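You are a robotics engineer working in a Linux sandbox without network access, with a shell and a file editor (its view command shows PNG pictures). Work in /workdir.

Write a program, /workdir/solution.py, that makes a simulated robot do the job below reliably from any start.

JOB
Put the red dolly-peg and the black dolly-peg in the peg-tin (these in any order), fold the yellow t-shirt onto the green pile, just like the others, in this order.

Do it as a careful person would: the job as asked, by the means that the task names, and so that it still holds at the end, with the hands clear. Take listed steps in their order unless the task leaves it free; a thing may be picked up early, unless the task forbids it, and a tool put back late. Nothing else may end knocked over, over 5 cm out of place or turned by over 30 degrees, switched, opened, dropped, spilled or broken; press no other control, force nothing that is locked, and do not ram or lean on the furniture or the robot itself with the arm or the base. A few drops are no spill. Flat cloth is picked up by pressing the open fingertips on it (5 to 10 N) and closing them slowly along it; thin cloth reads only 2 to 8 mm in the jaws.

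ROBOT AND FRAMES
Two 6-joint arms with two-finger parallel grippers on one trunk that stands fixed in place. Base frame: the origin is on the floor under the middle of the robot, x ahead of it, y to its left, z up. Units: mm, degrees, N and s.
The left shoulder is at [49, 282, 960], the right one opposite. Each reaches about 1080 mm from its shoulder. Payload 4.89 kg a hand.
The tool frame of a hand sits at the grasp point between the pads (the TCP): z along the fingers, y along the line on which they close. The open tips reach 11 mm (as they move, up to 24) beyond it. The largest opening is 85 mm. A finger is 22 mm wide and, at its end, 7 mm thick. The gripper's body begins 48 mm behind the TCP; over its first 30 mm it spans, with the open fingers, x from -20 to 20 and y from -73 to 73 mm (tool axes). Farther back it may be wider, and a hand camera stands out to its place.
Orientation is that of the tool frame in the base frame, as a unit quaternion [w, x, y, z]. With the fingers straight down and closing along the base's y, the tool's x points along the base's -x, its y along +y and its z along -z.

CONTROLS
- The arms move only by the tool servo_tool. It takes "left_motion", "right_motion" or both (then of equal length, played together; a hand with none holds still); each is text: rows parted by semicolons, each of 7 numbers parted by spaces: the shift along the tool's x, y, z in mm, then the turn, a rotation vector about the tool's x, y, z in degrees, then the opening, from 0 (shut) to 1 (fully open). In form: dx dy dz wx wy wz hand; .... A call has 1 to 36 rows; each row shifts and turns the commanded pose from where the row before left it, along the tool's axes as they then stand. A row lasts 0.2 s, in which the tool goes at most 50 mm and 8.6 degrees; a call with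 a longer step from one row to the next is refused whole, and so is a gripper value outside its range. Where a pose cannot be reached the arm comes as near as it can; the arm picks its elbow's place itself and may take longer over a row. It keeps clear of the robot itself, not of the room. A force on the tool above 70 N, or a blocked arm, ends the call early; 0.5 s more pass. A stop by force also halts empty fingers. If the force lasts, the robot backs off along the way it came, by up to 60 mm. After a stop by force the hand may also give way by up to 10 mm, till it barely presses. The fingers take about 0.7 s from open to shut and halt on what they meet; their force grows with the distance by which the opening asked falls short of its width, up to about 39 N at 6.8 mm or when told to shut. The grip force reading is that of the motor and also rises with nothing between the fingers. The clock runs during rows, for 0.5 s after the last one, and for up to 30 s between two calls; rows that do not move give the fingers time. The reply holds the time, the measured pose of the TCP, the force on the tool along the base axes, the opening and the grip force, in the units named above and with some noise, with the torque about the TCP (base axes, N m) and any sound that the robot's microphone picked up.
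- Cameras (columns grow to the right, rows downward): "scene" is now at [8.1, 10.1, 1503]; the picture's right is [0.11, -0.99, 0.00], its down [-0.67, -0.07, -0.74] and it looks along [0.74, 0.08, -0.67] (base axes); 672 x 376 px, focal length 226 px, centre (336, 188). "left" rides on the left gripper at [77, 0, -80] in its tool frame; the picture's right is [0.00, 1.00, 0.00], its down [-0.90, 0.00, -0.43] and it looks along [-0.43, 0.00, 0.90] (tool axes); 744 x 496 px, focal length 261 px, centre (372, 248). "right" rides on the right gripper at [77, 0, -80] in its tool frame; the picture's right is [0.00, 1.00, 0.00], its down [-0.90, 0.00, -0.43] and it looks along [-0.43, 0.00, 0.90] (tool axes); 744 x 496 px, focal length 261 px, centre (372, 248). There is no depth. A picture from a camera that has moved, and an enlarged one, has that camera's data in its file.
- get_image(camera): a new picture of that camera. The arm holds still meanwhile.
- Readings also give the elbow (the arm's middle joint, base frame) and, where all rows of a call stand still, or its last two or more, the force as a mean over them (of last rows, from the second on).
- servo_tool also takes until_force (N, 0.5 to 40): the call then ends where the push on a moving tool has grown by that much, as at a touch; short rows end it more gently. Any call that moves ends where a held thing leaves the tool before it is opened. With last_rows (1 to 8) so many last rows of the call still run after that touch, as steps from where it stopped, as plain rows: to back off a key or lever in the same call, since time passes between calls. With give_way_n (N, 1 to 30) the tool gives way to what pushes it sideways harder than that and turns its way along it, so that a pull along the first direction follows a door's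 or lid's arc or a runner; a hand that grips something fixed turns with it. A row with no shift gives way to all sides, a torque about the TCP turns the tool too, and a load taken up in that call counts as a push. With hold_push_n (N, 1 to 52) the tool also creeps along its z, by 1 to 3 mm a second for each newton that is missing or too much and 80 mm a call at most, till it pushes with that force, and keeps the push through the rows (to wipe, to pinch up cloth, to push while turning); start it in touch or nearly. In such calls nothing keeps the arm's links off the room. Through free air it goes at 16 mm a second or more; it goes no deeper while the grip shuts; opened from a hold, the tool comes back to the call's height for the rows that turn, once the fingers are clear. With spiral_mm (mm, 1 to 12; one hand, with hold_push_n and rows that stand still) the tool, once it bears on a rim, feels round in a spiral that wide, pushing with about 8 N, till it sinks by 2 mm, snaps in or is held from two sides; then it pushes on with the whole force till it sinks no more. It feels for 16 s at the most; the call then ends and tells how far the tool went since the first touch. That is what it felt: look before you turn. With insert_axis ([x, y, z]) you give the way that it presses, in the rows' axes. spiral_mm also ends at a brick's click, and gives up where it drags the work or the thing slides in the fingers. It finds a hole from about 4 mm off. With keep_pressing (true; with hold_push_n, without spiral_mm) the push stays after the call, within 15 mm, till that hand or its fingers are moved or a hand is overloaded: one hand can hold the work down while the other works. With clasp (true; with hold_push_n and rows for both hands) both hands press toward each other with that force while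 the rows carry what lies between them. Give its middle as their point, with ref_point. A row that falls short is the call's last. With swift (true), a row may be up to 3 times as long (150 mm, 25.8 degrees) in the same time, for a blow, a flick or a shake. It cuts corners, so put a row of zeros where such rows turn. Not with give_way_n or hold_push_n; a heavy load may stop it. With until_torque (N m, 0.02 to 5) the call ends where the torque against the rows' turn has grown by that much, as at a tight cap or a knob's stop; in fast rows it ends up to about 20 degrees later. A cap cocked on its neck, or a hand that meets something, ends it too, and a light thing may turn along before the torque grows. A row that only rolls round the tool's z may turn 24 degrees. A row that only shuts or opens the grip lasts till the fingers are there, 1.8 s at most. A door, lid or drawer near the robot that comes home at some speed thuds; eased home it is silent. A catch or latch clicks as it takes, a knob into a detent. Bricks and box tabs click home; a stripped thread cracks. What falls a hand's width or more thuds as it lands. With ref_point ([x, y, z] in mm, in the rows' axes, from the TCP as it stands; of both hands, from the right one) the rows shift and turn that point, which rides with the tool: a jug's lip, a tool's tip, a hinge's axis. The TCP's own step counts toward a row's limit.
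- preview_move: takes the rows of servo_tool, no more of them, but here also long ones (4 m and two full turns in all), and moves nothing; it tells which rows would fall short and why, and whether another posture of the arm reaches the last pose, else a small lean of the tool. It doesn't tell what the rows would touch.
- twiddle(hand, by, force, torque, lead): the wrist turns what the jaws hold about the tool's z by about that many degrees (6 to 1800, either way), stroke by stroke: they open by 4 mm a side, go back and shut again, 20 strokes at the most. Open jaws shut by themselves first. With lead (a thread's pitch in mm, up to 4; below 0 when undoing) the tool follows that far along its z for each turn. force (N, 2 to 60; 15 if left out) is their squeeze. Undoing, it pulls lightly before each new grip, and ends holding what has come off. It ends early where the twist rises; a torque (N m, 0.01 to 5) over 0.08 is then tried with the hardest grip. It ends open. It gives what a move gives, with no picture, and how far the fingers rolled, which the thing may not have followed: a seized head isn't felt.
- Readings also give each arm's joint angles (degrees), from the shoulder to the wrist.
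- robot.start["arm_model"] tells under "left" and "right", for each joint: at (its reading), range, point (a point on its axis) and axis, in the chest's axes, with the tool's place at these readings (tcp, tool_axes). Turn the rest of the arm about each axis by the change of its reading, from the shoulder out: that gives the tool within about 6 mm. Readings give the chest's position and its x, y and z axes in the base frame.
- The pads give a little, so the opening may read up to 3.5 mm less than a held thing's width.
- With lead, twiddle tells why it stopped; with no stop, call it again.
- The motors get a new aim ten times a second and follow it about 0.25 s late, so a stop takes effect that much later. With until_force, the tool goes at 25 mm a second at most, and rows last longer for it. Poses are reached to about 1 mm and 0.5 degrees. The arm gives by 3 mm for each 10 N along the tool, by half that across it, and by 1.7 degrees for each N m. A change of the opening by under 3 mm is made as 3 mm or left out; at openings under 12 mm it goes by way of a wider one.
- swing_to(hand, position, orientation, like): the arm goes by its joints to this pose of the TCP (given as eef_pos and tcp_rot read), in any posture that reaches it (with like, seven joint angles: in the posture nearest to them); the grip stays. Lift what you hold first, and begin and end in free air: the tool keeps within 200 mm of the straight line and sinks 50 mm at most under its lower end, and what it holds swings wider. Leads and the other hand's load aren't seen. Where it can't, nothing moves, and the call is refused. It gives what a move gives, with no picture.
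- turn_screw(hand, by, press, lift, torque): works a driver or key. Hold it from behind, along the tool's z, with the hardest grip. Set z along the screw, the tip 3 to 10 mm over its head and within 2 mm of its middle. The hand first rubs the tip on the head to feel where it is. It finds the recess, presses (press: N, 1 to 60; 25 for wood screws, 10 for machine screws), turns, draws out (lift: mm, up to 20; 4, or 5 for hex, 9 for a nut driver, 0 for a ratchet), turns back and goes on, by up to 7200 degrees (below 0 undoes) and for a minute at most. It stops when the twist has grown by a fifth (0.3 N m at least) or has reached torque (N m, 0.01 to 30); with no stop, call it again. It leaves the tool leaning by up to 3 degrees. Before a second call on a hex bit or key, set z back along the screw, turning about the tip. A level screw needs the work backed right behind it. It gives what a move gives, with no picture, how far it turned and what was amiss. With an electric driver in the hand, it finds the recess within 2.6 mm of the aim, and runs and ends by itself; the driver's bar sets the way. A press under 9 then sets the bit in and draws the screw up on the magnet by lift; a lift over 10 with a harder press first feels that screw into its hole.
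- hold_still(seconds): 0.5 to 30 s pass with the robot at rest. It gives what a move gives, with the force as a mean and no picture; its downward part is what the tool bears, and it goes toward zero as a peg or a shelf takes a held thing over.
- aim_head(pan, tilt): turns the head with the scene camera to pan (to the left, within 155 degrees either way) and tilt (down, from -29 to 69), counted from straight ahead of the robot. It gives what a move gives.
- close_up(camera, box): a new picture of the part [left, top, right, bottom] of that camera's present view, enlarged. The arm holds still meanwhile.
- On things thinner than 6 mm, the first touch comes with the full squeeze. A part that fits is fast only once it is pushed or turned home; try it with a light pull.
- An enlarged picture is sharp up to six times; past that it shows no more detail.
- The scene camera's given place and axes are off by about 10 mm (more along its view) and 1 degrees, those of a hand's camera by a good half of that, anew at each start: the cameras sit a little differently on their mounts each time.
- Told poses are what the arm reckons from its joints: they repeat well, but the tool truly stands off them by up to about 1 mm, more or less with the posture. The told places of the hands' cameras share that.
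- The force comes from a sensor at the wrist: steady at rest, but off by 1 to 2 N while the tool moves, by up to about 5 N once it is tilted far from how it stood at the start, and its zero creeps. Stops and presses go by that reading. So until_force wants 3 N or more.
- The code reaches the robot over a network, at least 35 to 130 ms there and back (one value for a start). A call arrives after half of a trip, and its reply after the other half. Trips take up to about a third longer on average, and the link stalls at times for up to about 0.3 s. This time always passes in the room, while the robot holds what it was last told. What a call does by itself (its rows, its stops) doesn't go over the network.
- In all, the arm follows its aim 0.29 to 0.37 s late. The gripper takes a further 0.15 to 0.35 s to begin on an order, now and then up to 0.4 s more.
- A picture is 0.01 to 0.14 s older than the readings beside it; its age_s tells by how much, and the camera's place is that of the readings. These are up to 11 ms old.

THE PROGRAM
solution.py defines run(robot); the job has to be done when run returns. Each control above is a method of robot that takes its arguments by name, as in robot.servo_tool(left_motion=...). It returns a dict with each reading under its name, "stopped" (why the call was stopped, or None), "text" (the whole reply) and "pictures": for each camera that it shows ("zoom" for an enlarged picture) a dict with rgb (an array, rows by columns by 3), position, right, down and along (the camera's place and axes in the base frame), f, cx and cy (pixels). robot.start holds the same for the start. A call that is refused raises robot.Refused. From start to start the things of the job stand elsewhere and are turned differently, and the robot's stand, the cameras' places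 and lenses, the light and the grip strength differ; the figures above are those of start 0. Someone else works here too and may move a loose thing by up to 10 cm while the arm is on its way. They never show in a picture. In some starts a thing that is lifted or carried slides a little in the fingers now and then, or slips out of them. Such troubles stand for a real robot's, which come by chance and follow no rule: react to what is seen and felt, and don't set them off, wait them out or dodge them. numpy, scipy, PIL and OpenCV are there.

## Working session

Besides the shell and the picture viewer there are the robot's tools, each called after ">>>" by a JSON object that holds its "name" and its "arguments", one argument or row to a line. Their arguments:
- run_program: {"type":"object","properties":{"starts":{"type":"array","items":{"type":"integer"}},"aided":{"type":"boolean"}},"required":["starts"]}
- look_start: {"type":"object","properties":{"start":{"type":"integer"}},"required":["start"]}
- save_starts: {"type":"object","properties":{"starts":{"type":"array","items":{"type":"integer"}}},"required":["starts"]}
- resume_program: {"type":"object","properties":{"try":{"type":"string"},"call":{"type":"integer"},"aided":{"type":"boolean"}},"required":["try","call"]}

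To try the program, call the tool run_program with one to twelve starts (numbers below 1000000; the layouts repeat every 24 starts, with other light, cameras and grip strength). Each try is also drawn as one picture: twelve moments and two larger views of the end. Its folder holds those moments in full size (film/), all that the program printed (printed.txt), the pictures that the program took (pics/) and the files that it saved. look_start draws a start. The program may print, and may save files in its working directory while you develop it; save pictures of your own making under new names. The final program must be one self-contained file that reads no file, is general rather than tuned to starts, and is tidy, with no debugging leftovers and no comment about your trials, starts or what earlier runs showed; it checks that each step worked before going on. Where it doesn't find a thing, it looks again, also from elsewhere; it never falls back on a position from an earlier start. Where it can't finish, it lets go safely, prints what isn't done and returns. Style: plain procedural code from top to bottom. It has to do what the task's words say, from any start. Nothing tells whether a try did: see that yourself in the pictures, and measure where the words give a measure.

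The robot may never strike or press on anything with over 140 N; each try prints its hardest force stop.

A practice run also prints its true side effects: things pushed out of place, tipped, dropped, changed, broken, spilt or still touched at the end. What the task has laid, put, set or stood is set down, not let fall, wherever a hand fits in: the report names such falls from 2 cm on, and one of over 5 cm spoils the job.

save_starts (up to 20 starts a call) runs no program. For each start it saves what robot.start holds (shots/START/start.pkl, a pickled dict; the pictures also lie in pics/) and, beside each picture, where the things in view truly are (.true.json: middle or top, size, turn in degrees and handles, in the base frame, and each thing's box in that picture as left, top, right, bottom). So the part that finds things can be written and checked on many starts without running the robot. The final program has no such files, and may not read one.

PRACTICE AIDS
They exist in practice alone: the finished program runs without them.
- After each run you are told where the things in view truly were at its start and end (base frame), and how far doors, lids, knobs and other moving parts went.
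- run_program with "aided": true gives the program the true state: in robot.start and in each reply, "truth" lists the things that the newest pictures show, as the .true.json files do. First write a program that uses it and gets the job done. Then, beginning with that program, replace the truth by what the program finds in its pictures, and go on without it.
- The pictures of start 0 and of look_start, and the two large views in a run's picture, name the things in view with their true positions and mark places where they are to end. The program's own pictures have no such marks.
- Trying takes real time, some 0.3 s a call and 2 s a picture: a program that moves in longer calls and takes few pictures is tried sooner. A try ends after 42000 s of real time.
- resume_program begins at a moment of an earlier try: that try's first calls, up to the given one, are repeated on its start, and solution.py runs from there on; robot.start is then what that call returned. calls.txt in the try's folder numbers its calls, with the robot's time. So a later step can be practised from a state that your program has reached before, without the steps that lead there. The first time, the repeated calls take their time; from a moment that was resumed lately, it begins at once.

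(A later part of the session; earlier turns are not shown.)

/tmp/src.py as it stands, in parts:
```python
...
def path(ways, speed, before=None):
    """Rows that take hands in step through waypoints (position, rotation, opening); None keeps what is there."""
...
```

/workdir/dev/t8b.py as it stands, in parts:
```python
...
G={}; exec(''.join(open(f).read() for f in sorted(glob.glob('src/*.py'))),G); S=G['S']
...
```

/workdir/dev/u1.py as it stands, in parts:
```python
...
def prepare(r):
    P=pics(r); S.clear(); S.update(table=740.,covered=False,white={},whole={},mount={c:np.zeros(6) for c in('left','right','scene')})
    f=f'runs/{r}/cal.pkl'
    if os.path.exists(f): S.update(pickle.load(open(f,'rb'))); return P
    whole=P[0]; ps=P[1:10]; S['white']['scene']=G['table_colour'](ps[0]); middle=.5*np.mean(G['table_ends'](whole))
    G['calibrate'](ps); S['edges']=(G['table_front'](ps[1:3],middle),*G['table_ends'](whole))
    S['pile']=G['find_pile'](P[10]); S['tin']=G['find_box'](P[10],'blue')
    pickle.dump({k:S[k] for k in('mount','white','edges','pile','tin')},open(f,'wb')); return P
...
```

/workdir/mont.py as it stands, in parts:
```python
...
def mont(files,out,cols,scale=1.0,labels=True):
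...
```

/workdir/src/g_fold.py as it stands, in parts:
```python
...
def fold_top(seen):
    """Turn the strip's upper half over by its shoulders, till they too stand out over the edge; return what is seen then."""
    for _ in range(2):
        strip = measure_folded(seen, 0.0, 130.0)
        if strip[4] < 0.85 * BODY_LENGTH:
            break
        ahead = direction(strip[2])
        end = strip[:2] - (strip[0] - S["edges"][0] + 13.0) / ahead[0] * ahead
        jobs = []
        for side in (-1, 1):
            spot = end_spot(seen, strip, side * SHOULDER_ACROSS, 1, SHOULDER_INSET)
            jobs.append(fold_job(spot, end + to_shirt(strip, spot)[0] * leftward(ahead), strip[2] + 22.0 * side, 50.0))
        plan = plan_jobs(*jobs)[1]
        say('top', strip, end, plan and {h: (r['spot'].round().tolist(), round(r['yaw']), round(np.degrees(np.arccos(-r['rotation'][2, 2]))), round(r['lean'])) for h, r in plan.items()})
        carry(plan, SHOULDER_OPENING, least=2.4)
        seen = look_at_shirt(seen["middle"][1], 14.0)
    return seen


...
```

```bash
cd /workdir && cat dev/u2.py dev/u4.py dev/u3.py; time python3 dev/u2.py 20
```

```text
from u1 import *
# the yellow outline against the pile as measured just before it was covered
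ims=[]
for r in runs(int(sys.argv[1])):
    P=prepare(r); st=pairs(P); boxes=[green_box(s) for s in st]
    lays=[k for k in range(1,len(st)) if boxes[k] is None and boxes[k-1] is not None and abs(G['wrap'](boxes[k-1][3],180))<20 and G['footprint'](st[k],56.) is not None
          and np.linalg.norm(G['table_cells']()[G['footprint'](st[k],56.)].mean(0)-boxes[k-1][0])<40]
    lays=lays or []
    if not lays:
        for k in range(2,len(st)):
            m=G['footprint'](st[k],56.)
            if boxes[k] is None and m is not None:
                prev=[b for b in boxes[:k] if b is not None]
                if prev and np.linalg.norm(G['table_cells']()[m].mean(0)-prev[-1][0])<40 and not(lays and k-lays[-1]<9): lays.append(k)
    for k in lays:
        b=[b for b in boxes[:k] if b is not None][-1]; lie=[*b[0],180+G['wrap'](b[3],180),0.]
        seen=G['describe'](st[k],14.,42.); loc=G['to_shirt'](lie,seen['outline']); mid=loc[np.abs(loc[:,0])<60]
        print(r,'laid #%d'%st[k][0]['n'],'pile %.0fx%.0f'%b[1:3],'across %.0f %.0f'%(loc[:,0].min(),loc[:,0].max()),'along %.0f (median %.0f) %.0f'%(loc[:,1].min(),np.median(mid[mid[:,1]<0,1]),loc[:,1].max()),'print %.0f'%G['to_shirt'](lie,seen['print'])[:,0].mean())
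    seen=G['describe'](st[-1],14.,42.); c,l,w,t=G['rectangle'](seen['outline']); print('      end size %.0f x %.0f  turn %.0f (home %.0f)'%(l,w,t,S['pile'][2]),'h50/90',np.percentile(G['value_at'](seen['height'],seen['spots'][G['value_at'](seen['inside'],seen['spots'])>8]),(50,90)))
    for p in st[-1]:
        im=top(p,c-170,c+169.99,z=786.,step=.85,truth=False); cv2.putText(im,r[4:]+' '+p['camera'],(3,12),0,.45,(0,0,0)); ims.append(im)
mont(ims[:12],'v/a.png',4); mont(ims[12:] or ims,'v/b.png',4)
from u1 import *
from scipy.optimize import minimize
# fit the two green shirts to the green that shows in the last pair of pictures; compare the yellow outline with them
def silhouette(p,pose,z0,z1,k=3):
    box=np.array([*pose,SZ[0],SZ[1],0.]); pts=G['project'](p,np.concatenate([G['box_outline'](box,z) for z in (z0,z1)]))
    return cv2.convexHull(pts.astype(np.float32))[:,0]
def inside(h,px):
    e=np.roll(h,-1,0)-h; n=np.c_[-e[:,1],e[:,0]]; n/=np.linalg.norm(n,axis=1)[:,None]+1e-9
    if ((h.mean(0)-h)*n).sum()<0: n=-n
    return (px@n.T-(h*n).sum(1)).min(1)
SZ=(211.,176.)
def fit(pair,seen,turn):
    c=G['rectangle'](seen['outline'])[0]; data=[]
    for p in pair:
        m=G['colours'](p); y=G['morph'](G['cloth_pixels'](p),cv2.MORPH_DILATE,1); h=cv2.convexHull(G['project'](p,np.concatenate([G['box_outline'](np.array([*c,turn,290,260,0]),z) for z in(0,45)])).astype(np.float32))
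        roi=np.zeros(y.shape,np.uint8); cv2.fillConvexPoly(roi,h.astype(np.int32),1); use=(roi>0)&~y&G['clear_pixels'](p)&(m['green']|(m['light']>.33))
        data.append((p,np.argwhere(use)[:,::-1].astype(float),m['green'][use]))
    def cost(v):
        u,l=v[:3],v[:3]+v[3:]; t=0
        for p,px,g in data:
            d=np.maximum(inside(silhouette(p,u,24,39),px),inside(silhouette(p,l,4,18),px)); t+=np.abs(np.clip(d/1.5+.5,0,1)-g).sum()
        return t+.08*(v[3:]**2*(1,1,4)).sum()+.01*((v[:2]-c)**2).sum()
    best=min((minimize(cost,[*c,turn+d,0,0,0],method='Powell',options=dict(xtol=.1,ftol=1e-3)) for d in(-5,0,5)),key=lambda f:f.fun)
    return best.x
def report(seen,pose):
    loc=G['to_shirt']([*pose,0.],seen['outline']); mid=loc[np.abs(loc[:,0])<60]
    sides=[np.median(loc[(np.abs(loc[:,1])<75)&(s*loc[:,0]>0),0]) for s in(-1,1)]
    return 'sides %4.0f %3.0f (most %4.0f %3.0f) fold %4.0f (most %4.0f) collar %3.0f skew %2.0f'%(*sides,loc[:,0].min(),loc[:,0].max(),np.median(mid[mid[:,1]<0,1]),loc[:,1].min(),loc[:,1].max(),G['wrap'](G['measure_folded'](seen,pose[2],60.)[2]-pose[2]))
def one(r):
    if os.path.exists(f'runs/{r}/pics.pkl'):
        import t9; D,st=t9.stages(r); home=[s for s in st if s[0]['tag']=='home']
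        if not home: return ''
        pair=home[-1]; setup(pair[0],r); g=sorted([t for t in pair[0]['truth']+pair[1]['truth'] if 'folded' in t['name']],key=lambda t:-t['centre'][2])
    else: pair=pairs(prepare(r))[-1]; g=[t for t in [dict(centre=(743,-506,771),yaw=-90)] if r=='018_start138']
    seen=G['describe'](pair,14.,42.); turn=G['measure_folded'](seen,S['pile'][2],60.)[2]; v=fit(pair,seen,turn)
    out='%s upper: %s | lower %s'%(r,report(seen,v[:3]),v[3:].round())
    if g and g[0]['centre'][2]>765: out+='\n%s  true: %s'%(' '*len(r),report(seen,[*g[0]['centre'][:2],g[0]['yaw']+90]))
    return out
if __name__=='__main__':
    with mp.get_context('fork').Pool(2) as p:
        for x in p.map(one,[r for n in sys.argv[1:] for r in runs(int(n))],1):
            if x: print(x)
from u1 import *
r=sys.argv[1]; lo,hi=int(sys.argv[2]),int(sys.argv[3]); P=prepare(r); ims=[]
for a,b in pairs(P):
    if lo<=a['n']<=hi:
        c=np.array([760.,(a['position'][1]+b['position'][1])/2])
        for p in (a,b):
            im=top(p,c-200,c+199.99,z=786.,step=1.25,truth=False); cv2.putText(im,'#%d'%p['n'],(3,12),0,.45,(0,0,0)); ims.append(im)
mont(ims,'v/a.png',4)
020_start144 laid #211 pile 212x194 across -87 97 along -110 (median -108) 112 print 10
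      end size 214 x 183  turn -8 (home -11) h50/90 [28. 32.]
020_start146 laid #219 pile 214x182 across -97 92 along -116 (median -108) 118 print -8
      end size 221 x 184  turn 9 (home 3) h50/90 [26. 32.]
020_start148 laid #221 pile 214x184 across -95 99 along -112 (median -110) 112 print -2
      end size 212 x 191  turn 0 (home -1) h50/90 [26. 32.]
020_start150 laid #207 pile 213x182 across -92 93 along -104 (median -103) 117 print -6
      end size 210 x 182  turn -26 (home -26) h50/90 [26. 30.]
020_start151 laid #228 pile 213x194 across -88 100 along -114 (median -110) 118 print 1
      end size 216 x 187  turn -3 (home -12) h50/90 [26. 32.]
020_start153 laid #229 pile 218x191 across -117 85 along -107 (median -97) 133 print -16
020_start153 laid #414 pile 217x189 across -95 96 along -98 (median -97) 126 print -4
      end size 220 x 191  turn -9 (home -14) h50/90 [26. 30.]
020_start156 laid #213 pile 214x185 across -94 98 along -109 (median -107) 113 print 5
      end size 215 x 189  turn 18 (home 17) h50/90 [28. 32.]
020_start157 laid #189 pile 214x188 across -87 96 along -109 (median -107) 113 print 0
      end size 214 x 180  turn 20 (home 20) h50/90 [26. 30.]
020_start158 laid #575 pile 214x183 across -95 99 along -111 (median -104) 116 print 3
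      end size 214 x 192  turn 8 (home 8) h50/90 [28. 32.]
020_start160 laid #205 pile 213x183 across -95 94 along -112 (median -108) 114 print -5
      end size 209 x 187  turn 25 (home 19) h50/90 [26. 32.]
020_start163 laid #593 pile 213x190 across -87 99 along -78 (median -71) 145 print 5
020_start163 laid #863 pile 213x189 across -85 94 along -102 (median -100) 113 print 4
      end size 210 x 176  turn 15 (home 8) h50/90 [26. 36.]
020_start165 laid #214 pile 213x184 across -88 93 along -110 (median -107) 119 print -1
      end size 217 x 179  turn 29 (home 23) h50/90 [28. 30.]
real	0m53.068s
user	0m52.539s
sys	0m1.890s
```

```bash
cd /workdir && cp v/a.png v/a020.png && cp v/b.png v/b020.png && cat > dev/u9.py <<'E'
import sys; sys.path.insert(0,'dev')
from u1 import *
P={p['n']:p for p in prepare('020_start163')}; ims=[]
for n,(x,y,z,a) in {69:(751,-12,748,142.5),81:(770,-15,748,144),84:(870,1,748,166.5),86:(860,-181,748,94.5),89:(776,-97,748,118.5),75:(628,-238,748,76.5)}.items():
    p=P[n]; im=p['rgb'][...,::-1].copy(); d=np.r_[G['direction'](a),0]*50; e=G['project'](p,np.array([(x,y,z)-d,(x,y,z)+d])).astype(int)
    cv2.line(im,tuple(map(int,e[0])),tuple(map(int,e[1])),(0,0,255),2); cv2.putText(im,str(n),(3,20),0,.7,(0,255,255)); ims.append(im)
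mont(ims,'v/c.png',3,.7)
E
python3 dev/u9.py
```

```text
(no output)
```

View /workdir/v/c.png

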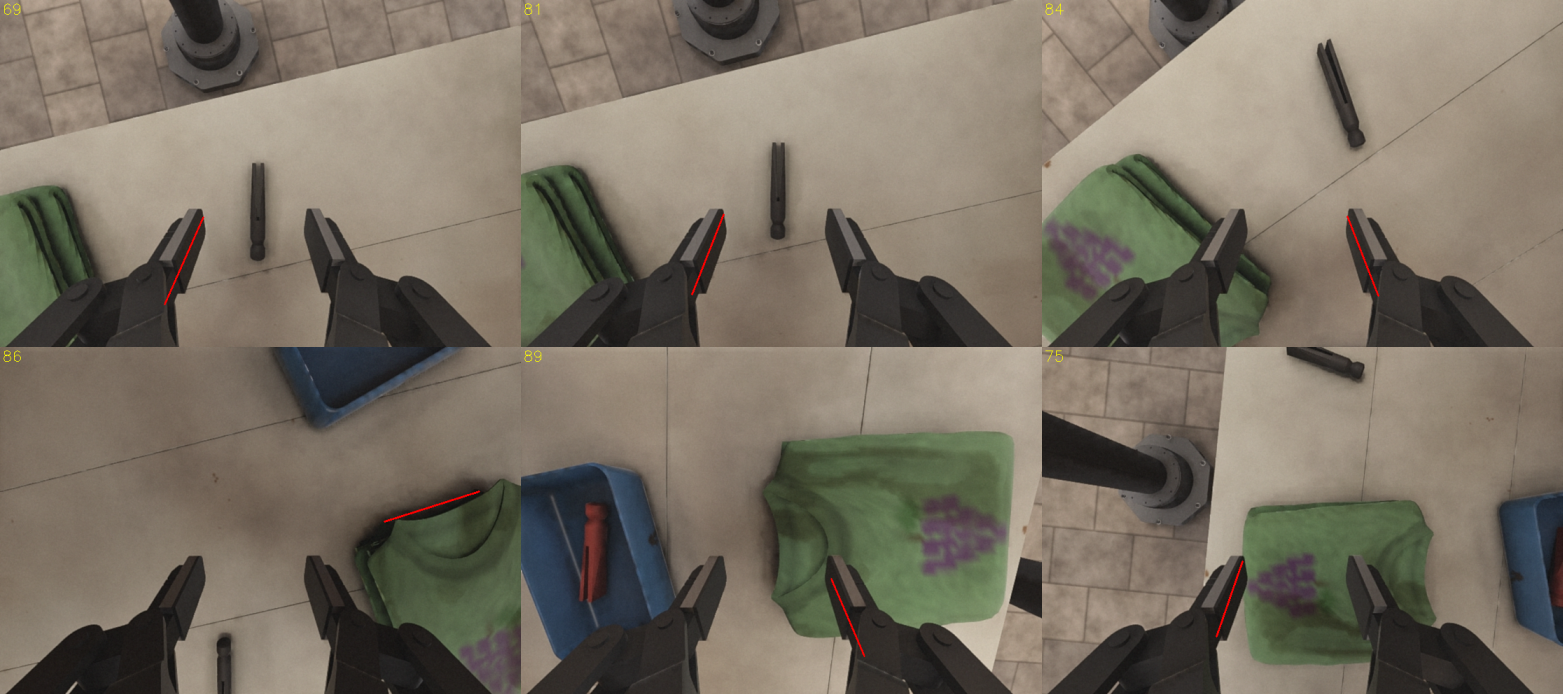

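View /workdir/v/a020.png

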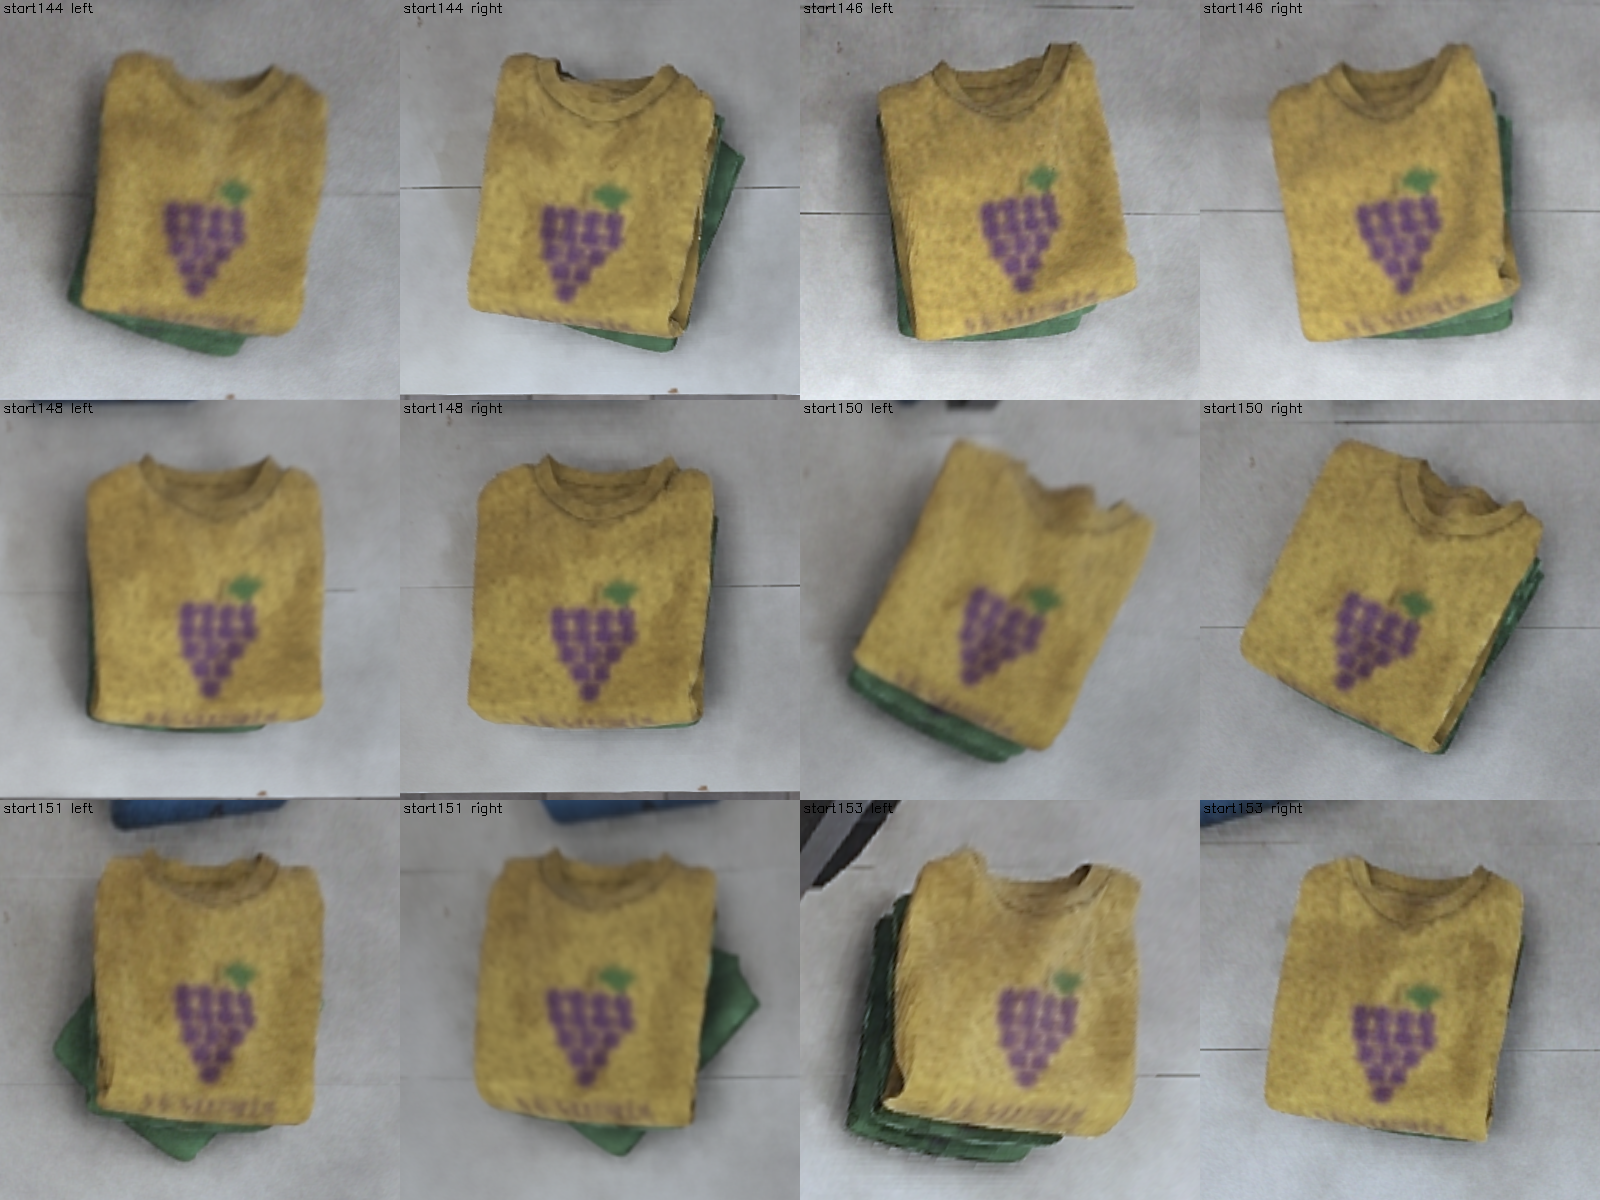

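View /workdir/v/b020.png

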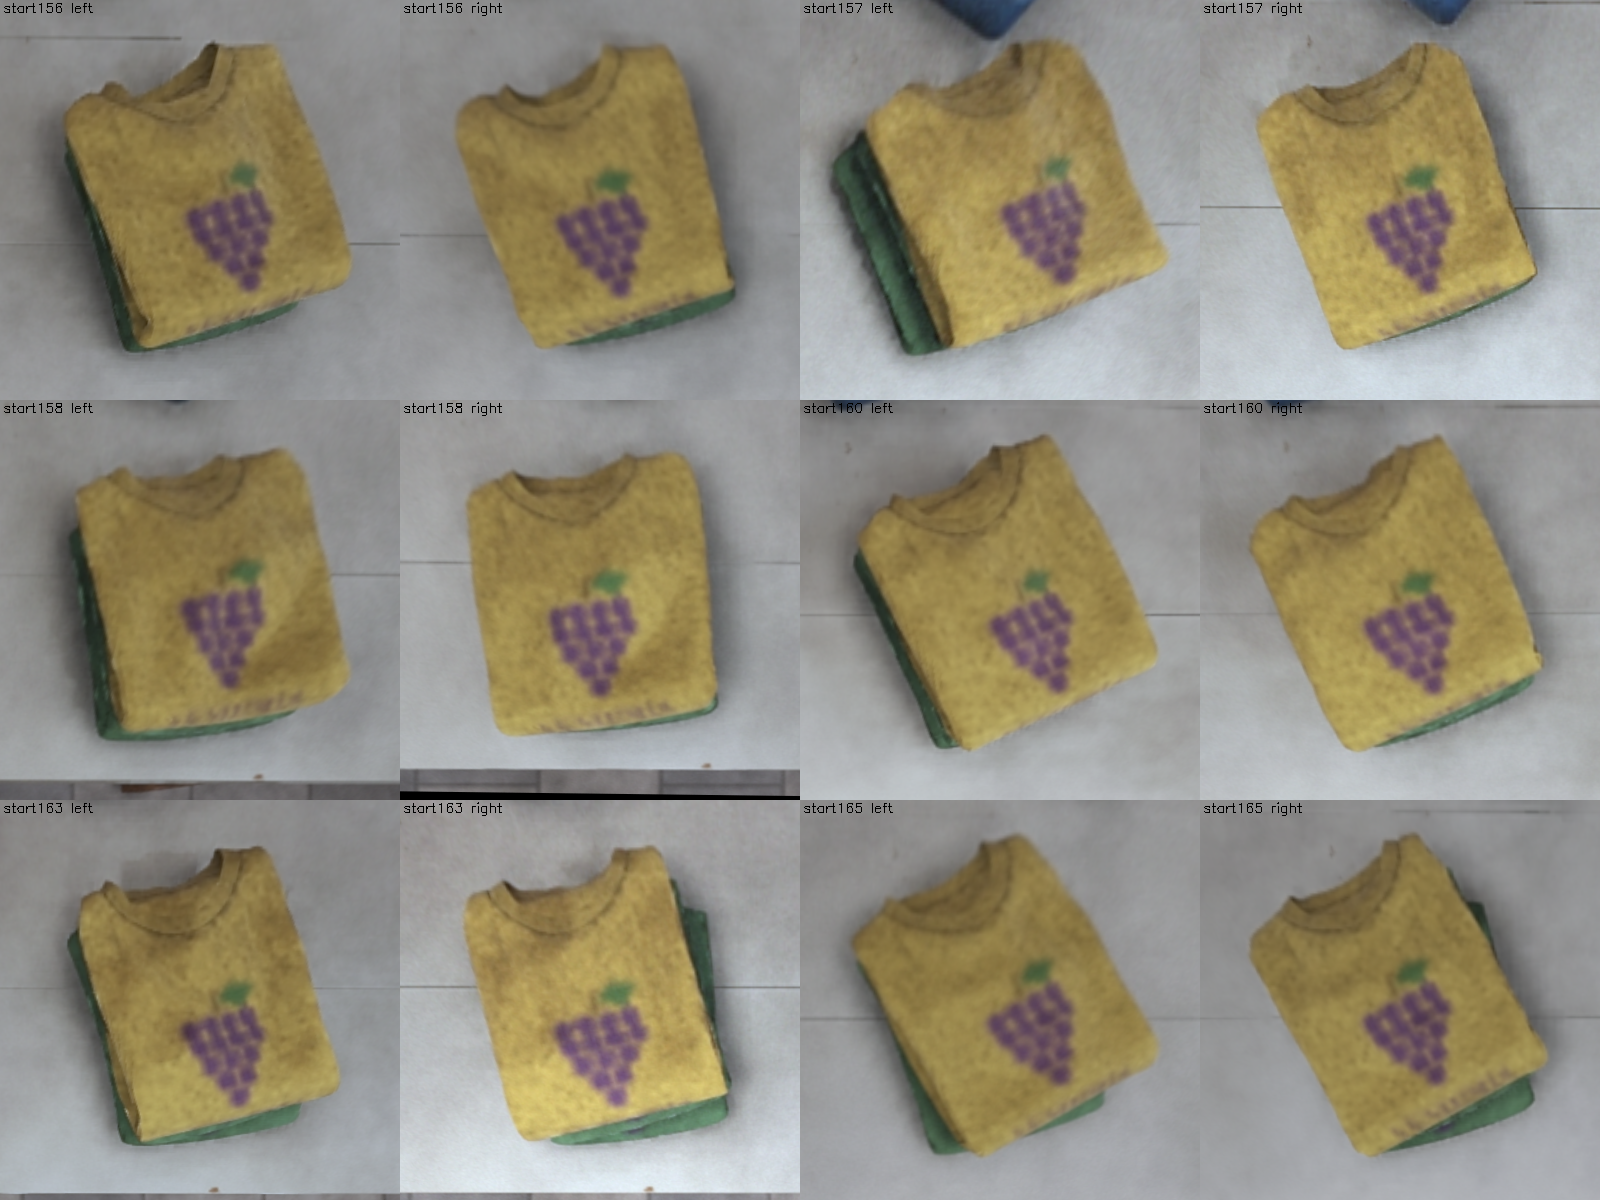

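```bash
cd /workdir && time python3 dev/u4.py 20; cat dev/u7.py; cat dev/tw.py; cat dev/e15.py
```

```text
020_start144 upper: sides  -91  92 (most -101 103) fold  -95 (most -111) collar 119 skew  9 | lower [-1. -5. -2.]
020_start146 upper: sides  -91  90 (most  -94  94) fold -100 (most -117) collar 109 skew  2 | lower [-12.  -5.  -4.]
020_start148 upper: sides  -95  93 (most  -97  95) fold -108 (most -114) collar  99 skew -2 | lower [ 9. -2. -3.]
020_start150 upper: sides  -91  86 (most  -97  91) fold -101 (most -106) collar 107 skew  3 | lower [-2.  1. -0.]
020_start151 upper: sides  -93  91 (most  -95  93) fold -116 (most -118) collar 100 skew  4 | lower [ 1. -0. -1.]
020_start153 upper: sides  -97  90 (most  -99  91) fold -108 (most -113) collar 109 skew -0 | lower [ 0. -2. -0.]
020_start156 upper: sides  -92  92 (most  -93  98) fold -101 (most -110) collar 112 skew  3 | lower [ 0. -7.  0.]
020_start157 upper: sides  -90  87 (most  -92  88) fold -107 (most -112) collar 103 skew -1 | lower [2. 5. 0.]
020_start158 upper: sides  -93  90 (most  -96  96) fold -107 (most -110) collar 108 skew  2 | lower [-4. -3. -1.]
020_start160 upper: sides  -89  95 (most  -91  96) fold -104 (most -106) collar 104 skew  1 | lower [-1.  1. -0.]
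020_start163 upper: sides  -86  87 (most  -88  88) fold  -99 (most -100) collar 110 skew  0 | lower [-8. -7. -7.]
020_start165 upper: sides  -87  89 (most  -91  93) fold -105 (most -113) collar 110 skew  3 | lower [-10.  -7.  -8.]
from u1 import *
# enlarged raw views of the pile in the last pairs of a run (the camera nearer to the pile and the other)
r=sys.argv[1]; n=int(sys.argv[2]); P=prepare(r); st=pairs(P)[-n:]; ims=[]
for pair in st:
    px=lambda p:G['ndimage'].binary_fill_holes(G['morph'](G['colours'](p)['green'],cv2.MORPH_CLOSE,2))
    m=G['footprint'](pair,30.,px)
    b=green_box(pair)
    c=b[0] if b is not None else G['rectangle'](G['describe'](pair,14.,42.)['outline'])[0]
    for p in pair:
        im=top(p,c-165,c+164.99,z=775.,step=1.1,truth=False); im=np.clip(255*(im/255.)**.7,0,255).astype(np.uint8)
        cv2.putText(im,r[4:]+' #%d'%p['n'],(3,12),0,.45,(0,0,0)); ims.append(im)
mont(ims,sys.argv[3],6)
import glob,re,sys,numpy as np
wrap=lambda a:(a+180)%360-180
for r in sorted(glob.glob('runs/01[4-9]_*')):
    try: lines=open(r+'/log.txt').read().split('\n')
    except Exception: continue
    last=None; act=None; out=[]; 
    for l in lines:
        l=l.strip()
        if l.startswith('pile '):
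            t=eval(l[l.index('] [')+2:]); t=sorted(t,key=lambda a:-a[0][2])
            if len(t)==2:
                h=np.radians(t[0][1]+90); d=np.subtract(t[0][0],t[1][0])[:2]
                s=(wrap(t[0][1]-t[1][1]),d@[np.cos(h),np.sin(h)],d@[-np.sin(h),np.cos(h)])
                if act or last is None: out.append('%s tw%+d (%d,%d)'%(act or '',*np.round(s)))
                last=s
            elif act: out.append(act+' ?')
            act=None
        elif l.startswith('cage '):
            v=l.split(None,4); act='C%d%s'%(float(v[2]),v[4].replace(' ',''))
        elif l.startswith('push '): act='P'
        elif l.startswith('variant '): out.append('\n    '+l[8:])
    if out: print(r[5:],' | '.join(out))
TW = dict(height=4.0, inset=35.0, pitches=(20.0, 10.0))
def twisting_way(hand, inward, stroke, pitch, flip):
    pile = S["pile"]
    depth, side = pile[3:5][::-1 if round((inward - pile[2]) / 90) % 2 else 1] / 2
    h = TW['height']
    stations = [(0.0, 26.0, 100.0), (0.0, 26.0, h)] + [(share, 0.0, h) for share in np.linspace(0.0, 1.0, 9)]
    way = []
    for share, gap, height in stations + [(1.0, 24.0, 8.0), (1.0, 28.0, 100.0)]:
        facing = direction(inward + share * (stroke + 3.0 * np.sign(stroke)))
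        spot = pile[:2] - (depth + 8.0 + gap) * facing - np.sign(stroke) * (side - TW['inset']) * leftward(facing)
        way.append(carried(hand, spot, height, tool(heading(flip * facing), flip * pitch), 0.0))
        fingers = way[-1][1][:, 2]
        if not possible(hand, way[-1], ["tin"]) or fingers[:2] @ facing < 0.15 or fingers[2] > -0.8:
            return None
    return way if np.abs(np.diff([posture(hand, *pose[:2])[1] for pose in way])).max() < 90 else None
def turn_pile(turn):
    pile = S["pile"]
    for stroke in np.sign(turn) * np.array([size for size in (abs(turn), *range(120, 0, -10)) if size <= min(abs(turn), 120)]):
        for inward in pile[2] + np.arange(0.0, 360.0, 90.0):
            options = [[way for pitch in TW['pitches'] for flip in (1, -1)
                        for way in [twisting_way(hand, inward + 90 * (1 - SIDE[hand]), stroke, pitch, flip)] if way] for hand in HANDS]
            for ways in itertools.product(*options):
                if arms_gap(*([arm_balls(hand, *pose[:2]) for pose in way] for hand, way in zip(HANDS, ways))) > 55:
                    say('cage', turn, stroke, wrap(inward), [round(np.degrees(np.arccos(-w[k][1][2, 2]))) for w in ways for k in (2, -3)])
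                    travel({hand: way[0] for hand, way in zip(HANDS, ways)})
                    if TW['look']:
                        move({hand: way[1:-2] for hand, way in zip(HANDS, ways)}, speed=130.0)
                        LOG['tag'] = 'touch'; take('left'); take('right'); LOG['tag'] = ''
                        move({hand: way[-2:] for hand, way in zip(HANDS, ways)}, speed=130.0)
                    else:
                        move({hand: way[1:] for hand, way in zip(HANDS, ways)}, speed=130.0)
                    S["pile"] = pile + np.array([0, 0, stroke, 0, 0, 0])
                    return True
    return False
VS = dict(A=(4., 35., (20., 10.)), B=(2., 35., (10.,)), C=(2., 35., (20., 10.)), E=(2., 50., (20., 10.)), F=(4., 24., (20., 10.)), G=(2., 35., (30., 20., 10.)))
ORDER = {4: 'ACB', 21: 'AEG', 14: 'BFA', 10: 'CGE', 16: 'EAF', 0: 'FBC', 12: 'GCA', 3: 'CEB', 11: 'BGF', 19: 'EFC', 2: 'GAE', 23: 'FBG'}
def main(robot):
    k = layout(robot); LOG['limit'] = 6000
    begin(robot); survey()
    slide_pile(np.array([S["edges"][0] + 150, -275.0, S["pile"][2]]), 25.0)
    for n, name in enumerate(ORDER[k]):
        TW.update(zip(('height', 'inset', 'pitches'), VS[name]), look=n == 0); say('variant', name)
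        goal = 180.0 * (n + 1)
        face_pile(goal + 20); face_pile(goal)
        if np.linalg.norm(S['pile'][:2] - (S["edges"][0] + 150, -275.0)) > 35:
            slide_pile(np.array([S["edges"][0] + 150, -275.0, S["pile"][2]]), 25.0)
real	0m31.670s
user	0m58.346s
sys	0m0.531s
```

```bash
cd /workdir && python3 dev/u7.py 020_start151 12 v/a.png; tail -75 runs/020_start151/calls.txt | tr '\n' ';'
```

```text
155 304.2 s servo_tool;156 306.6 s servo_tool;157 306.7 s get_image;158 306.8 s get_image;159 309.4 s servo_tool;160 309.6 s get_image;161 309.7 s get_image;162 313.1 s servo_tool;163 317.5 s servo_tool;164 321.0 s servo_tool;165 321.2 s get_image;166 321.3 s get_image;167 324.8 s servo_tool;168 328.9 s servo_tool;169 332.0 s servo_tool;170 332.1 s get_image;171 332.3 s get_image;172 335.8 s servo_tool;173 340.9 s servo_tool;174 343.9 s servo_tool;175 344.0 s get_image;176 344.2 s get_image;177 347.2 s servo_tool;178 351.3 s servo_tool;179 353.8 s servo_tool;180 353.9 s get_image;181 354.1 s get_image;182 355.9 s servo_tool;183 356.1 s get_image;184 356.2 s get_image;185 359.1 s servo_tool;186 361.4 s servo_tool;187 364.4 s servo_tool;188 367.1 s servo_tool;189 367.3 s close_up;190 374.0 s servo_tool;191 376.8 s servo_tool;192 376.9 s get_image;193 377.0 s get_image;194 378.2 s servo_tool;195 378.4 s get_image;196 378.5 s get_image;197 382.1 s servo_tool;198 386.2 s servo_tool;199 389.1 s servo_tool;200 389.3 s get_image;201 389.4 s get_image;202 392.9 s servo_tool;203 398.5 s servo_tool;204 401.5 s servo_tool;205 401.7 s get_image;206 401.8 s get_image;207 404.9 s servo_tool;208 408.5 s servo_tool;209 411.6 s servo_tool;210 411.8 s get_image;211 411.9 s get_image;212 413.0 s servo_tool;213 413.1 s get_image;214 413.3 s get_image;215 416.5 s servo_tool;216 420.6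 s servo_tool;217 423.8 s servo_tool;218 424.0 s get_image;219 424.1 s get_image;220 428.1 s servo_tool;221 431.5 s servo_tool;222 435.4 s servo_tool;223 435.6 s get_image;224 435.7 s get_image;225 437.6 s servo_tool;226 437.8 s get_image;227 437.9 s get_image;228 439.1 s servo_tool;229 442.9 s servo_tool;
```

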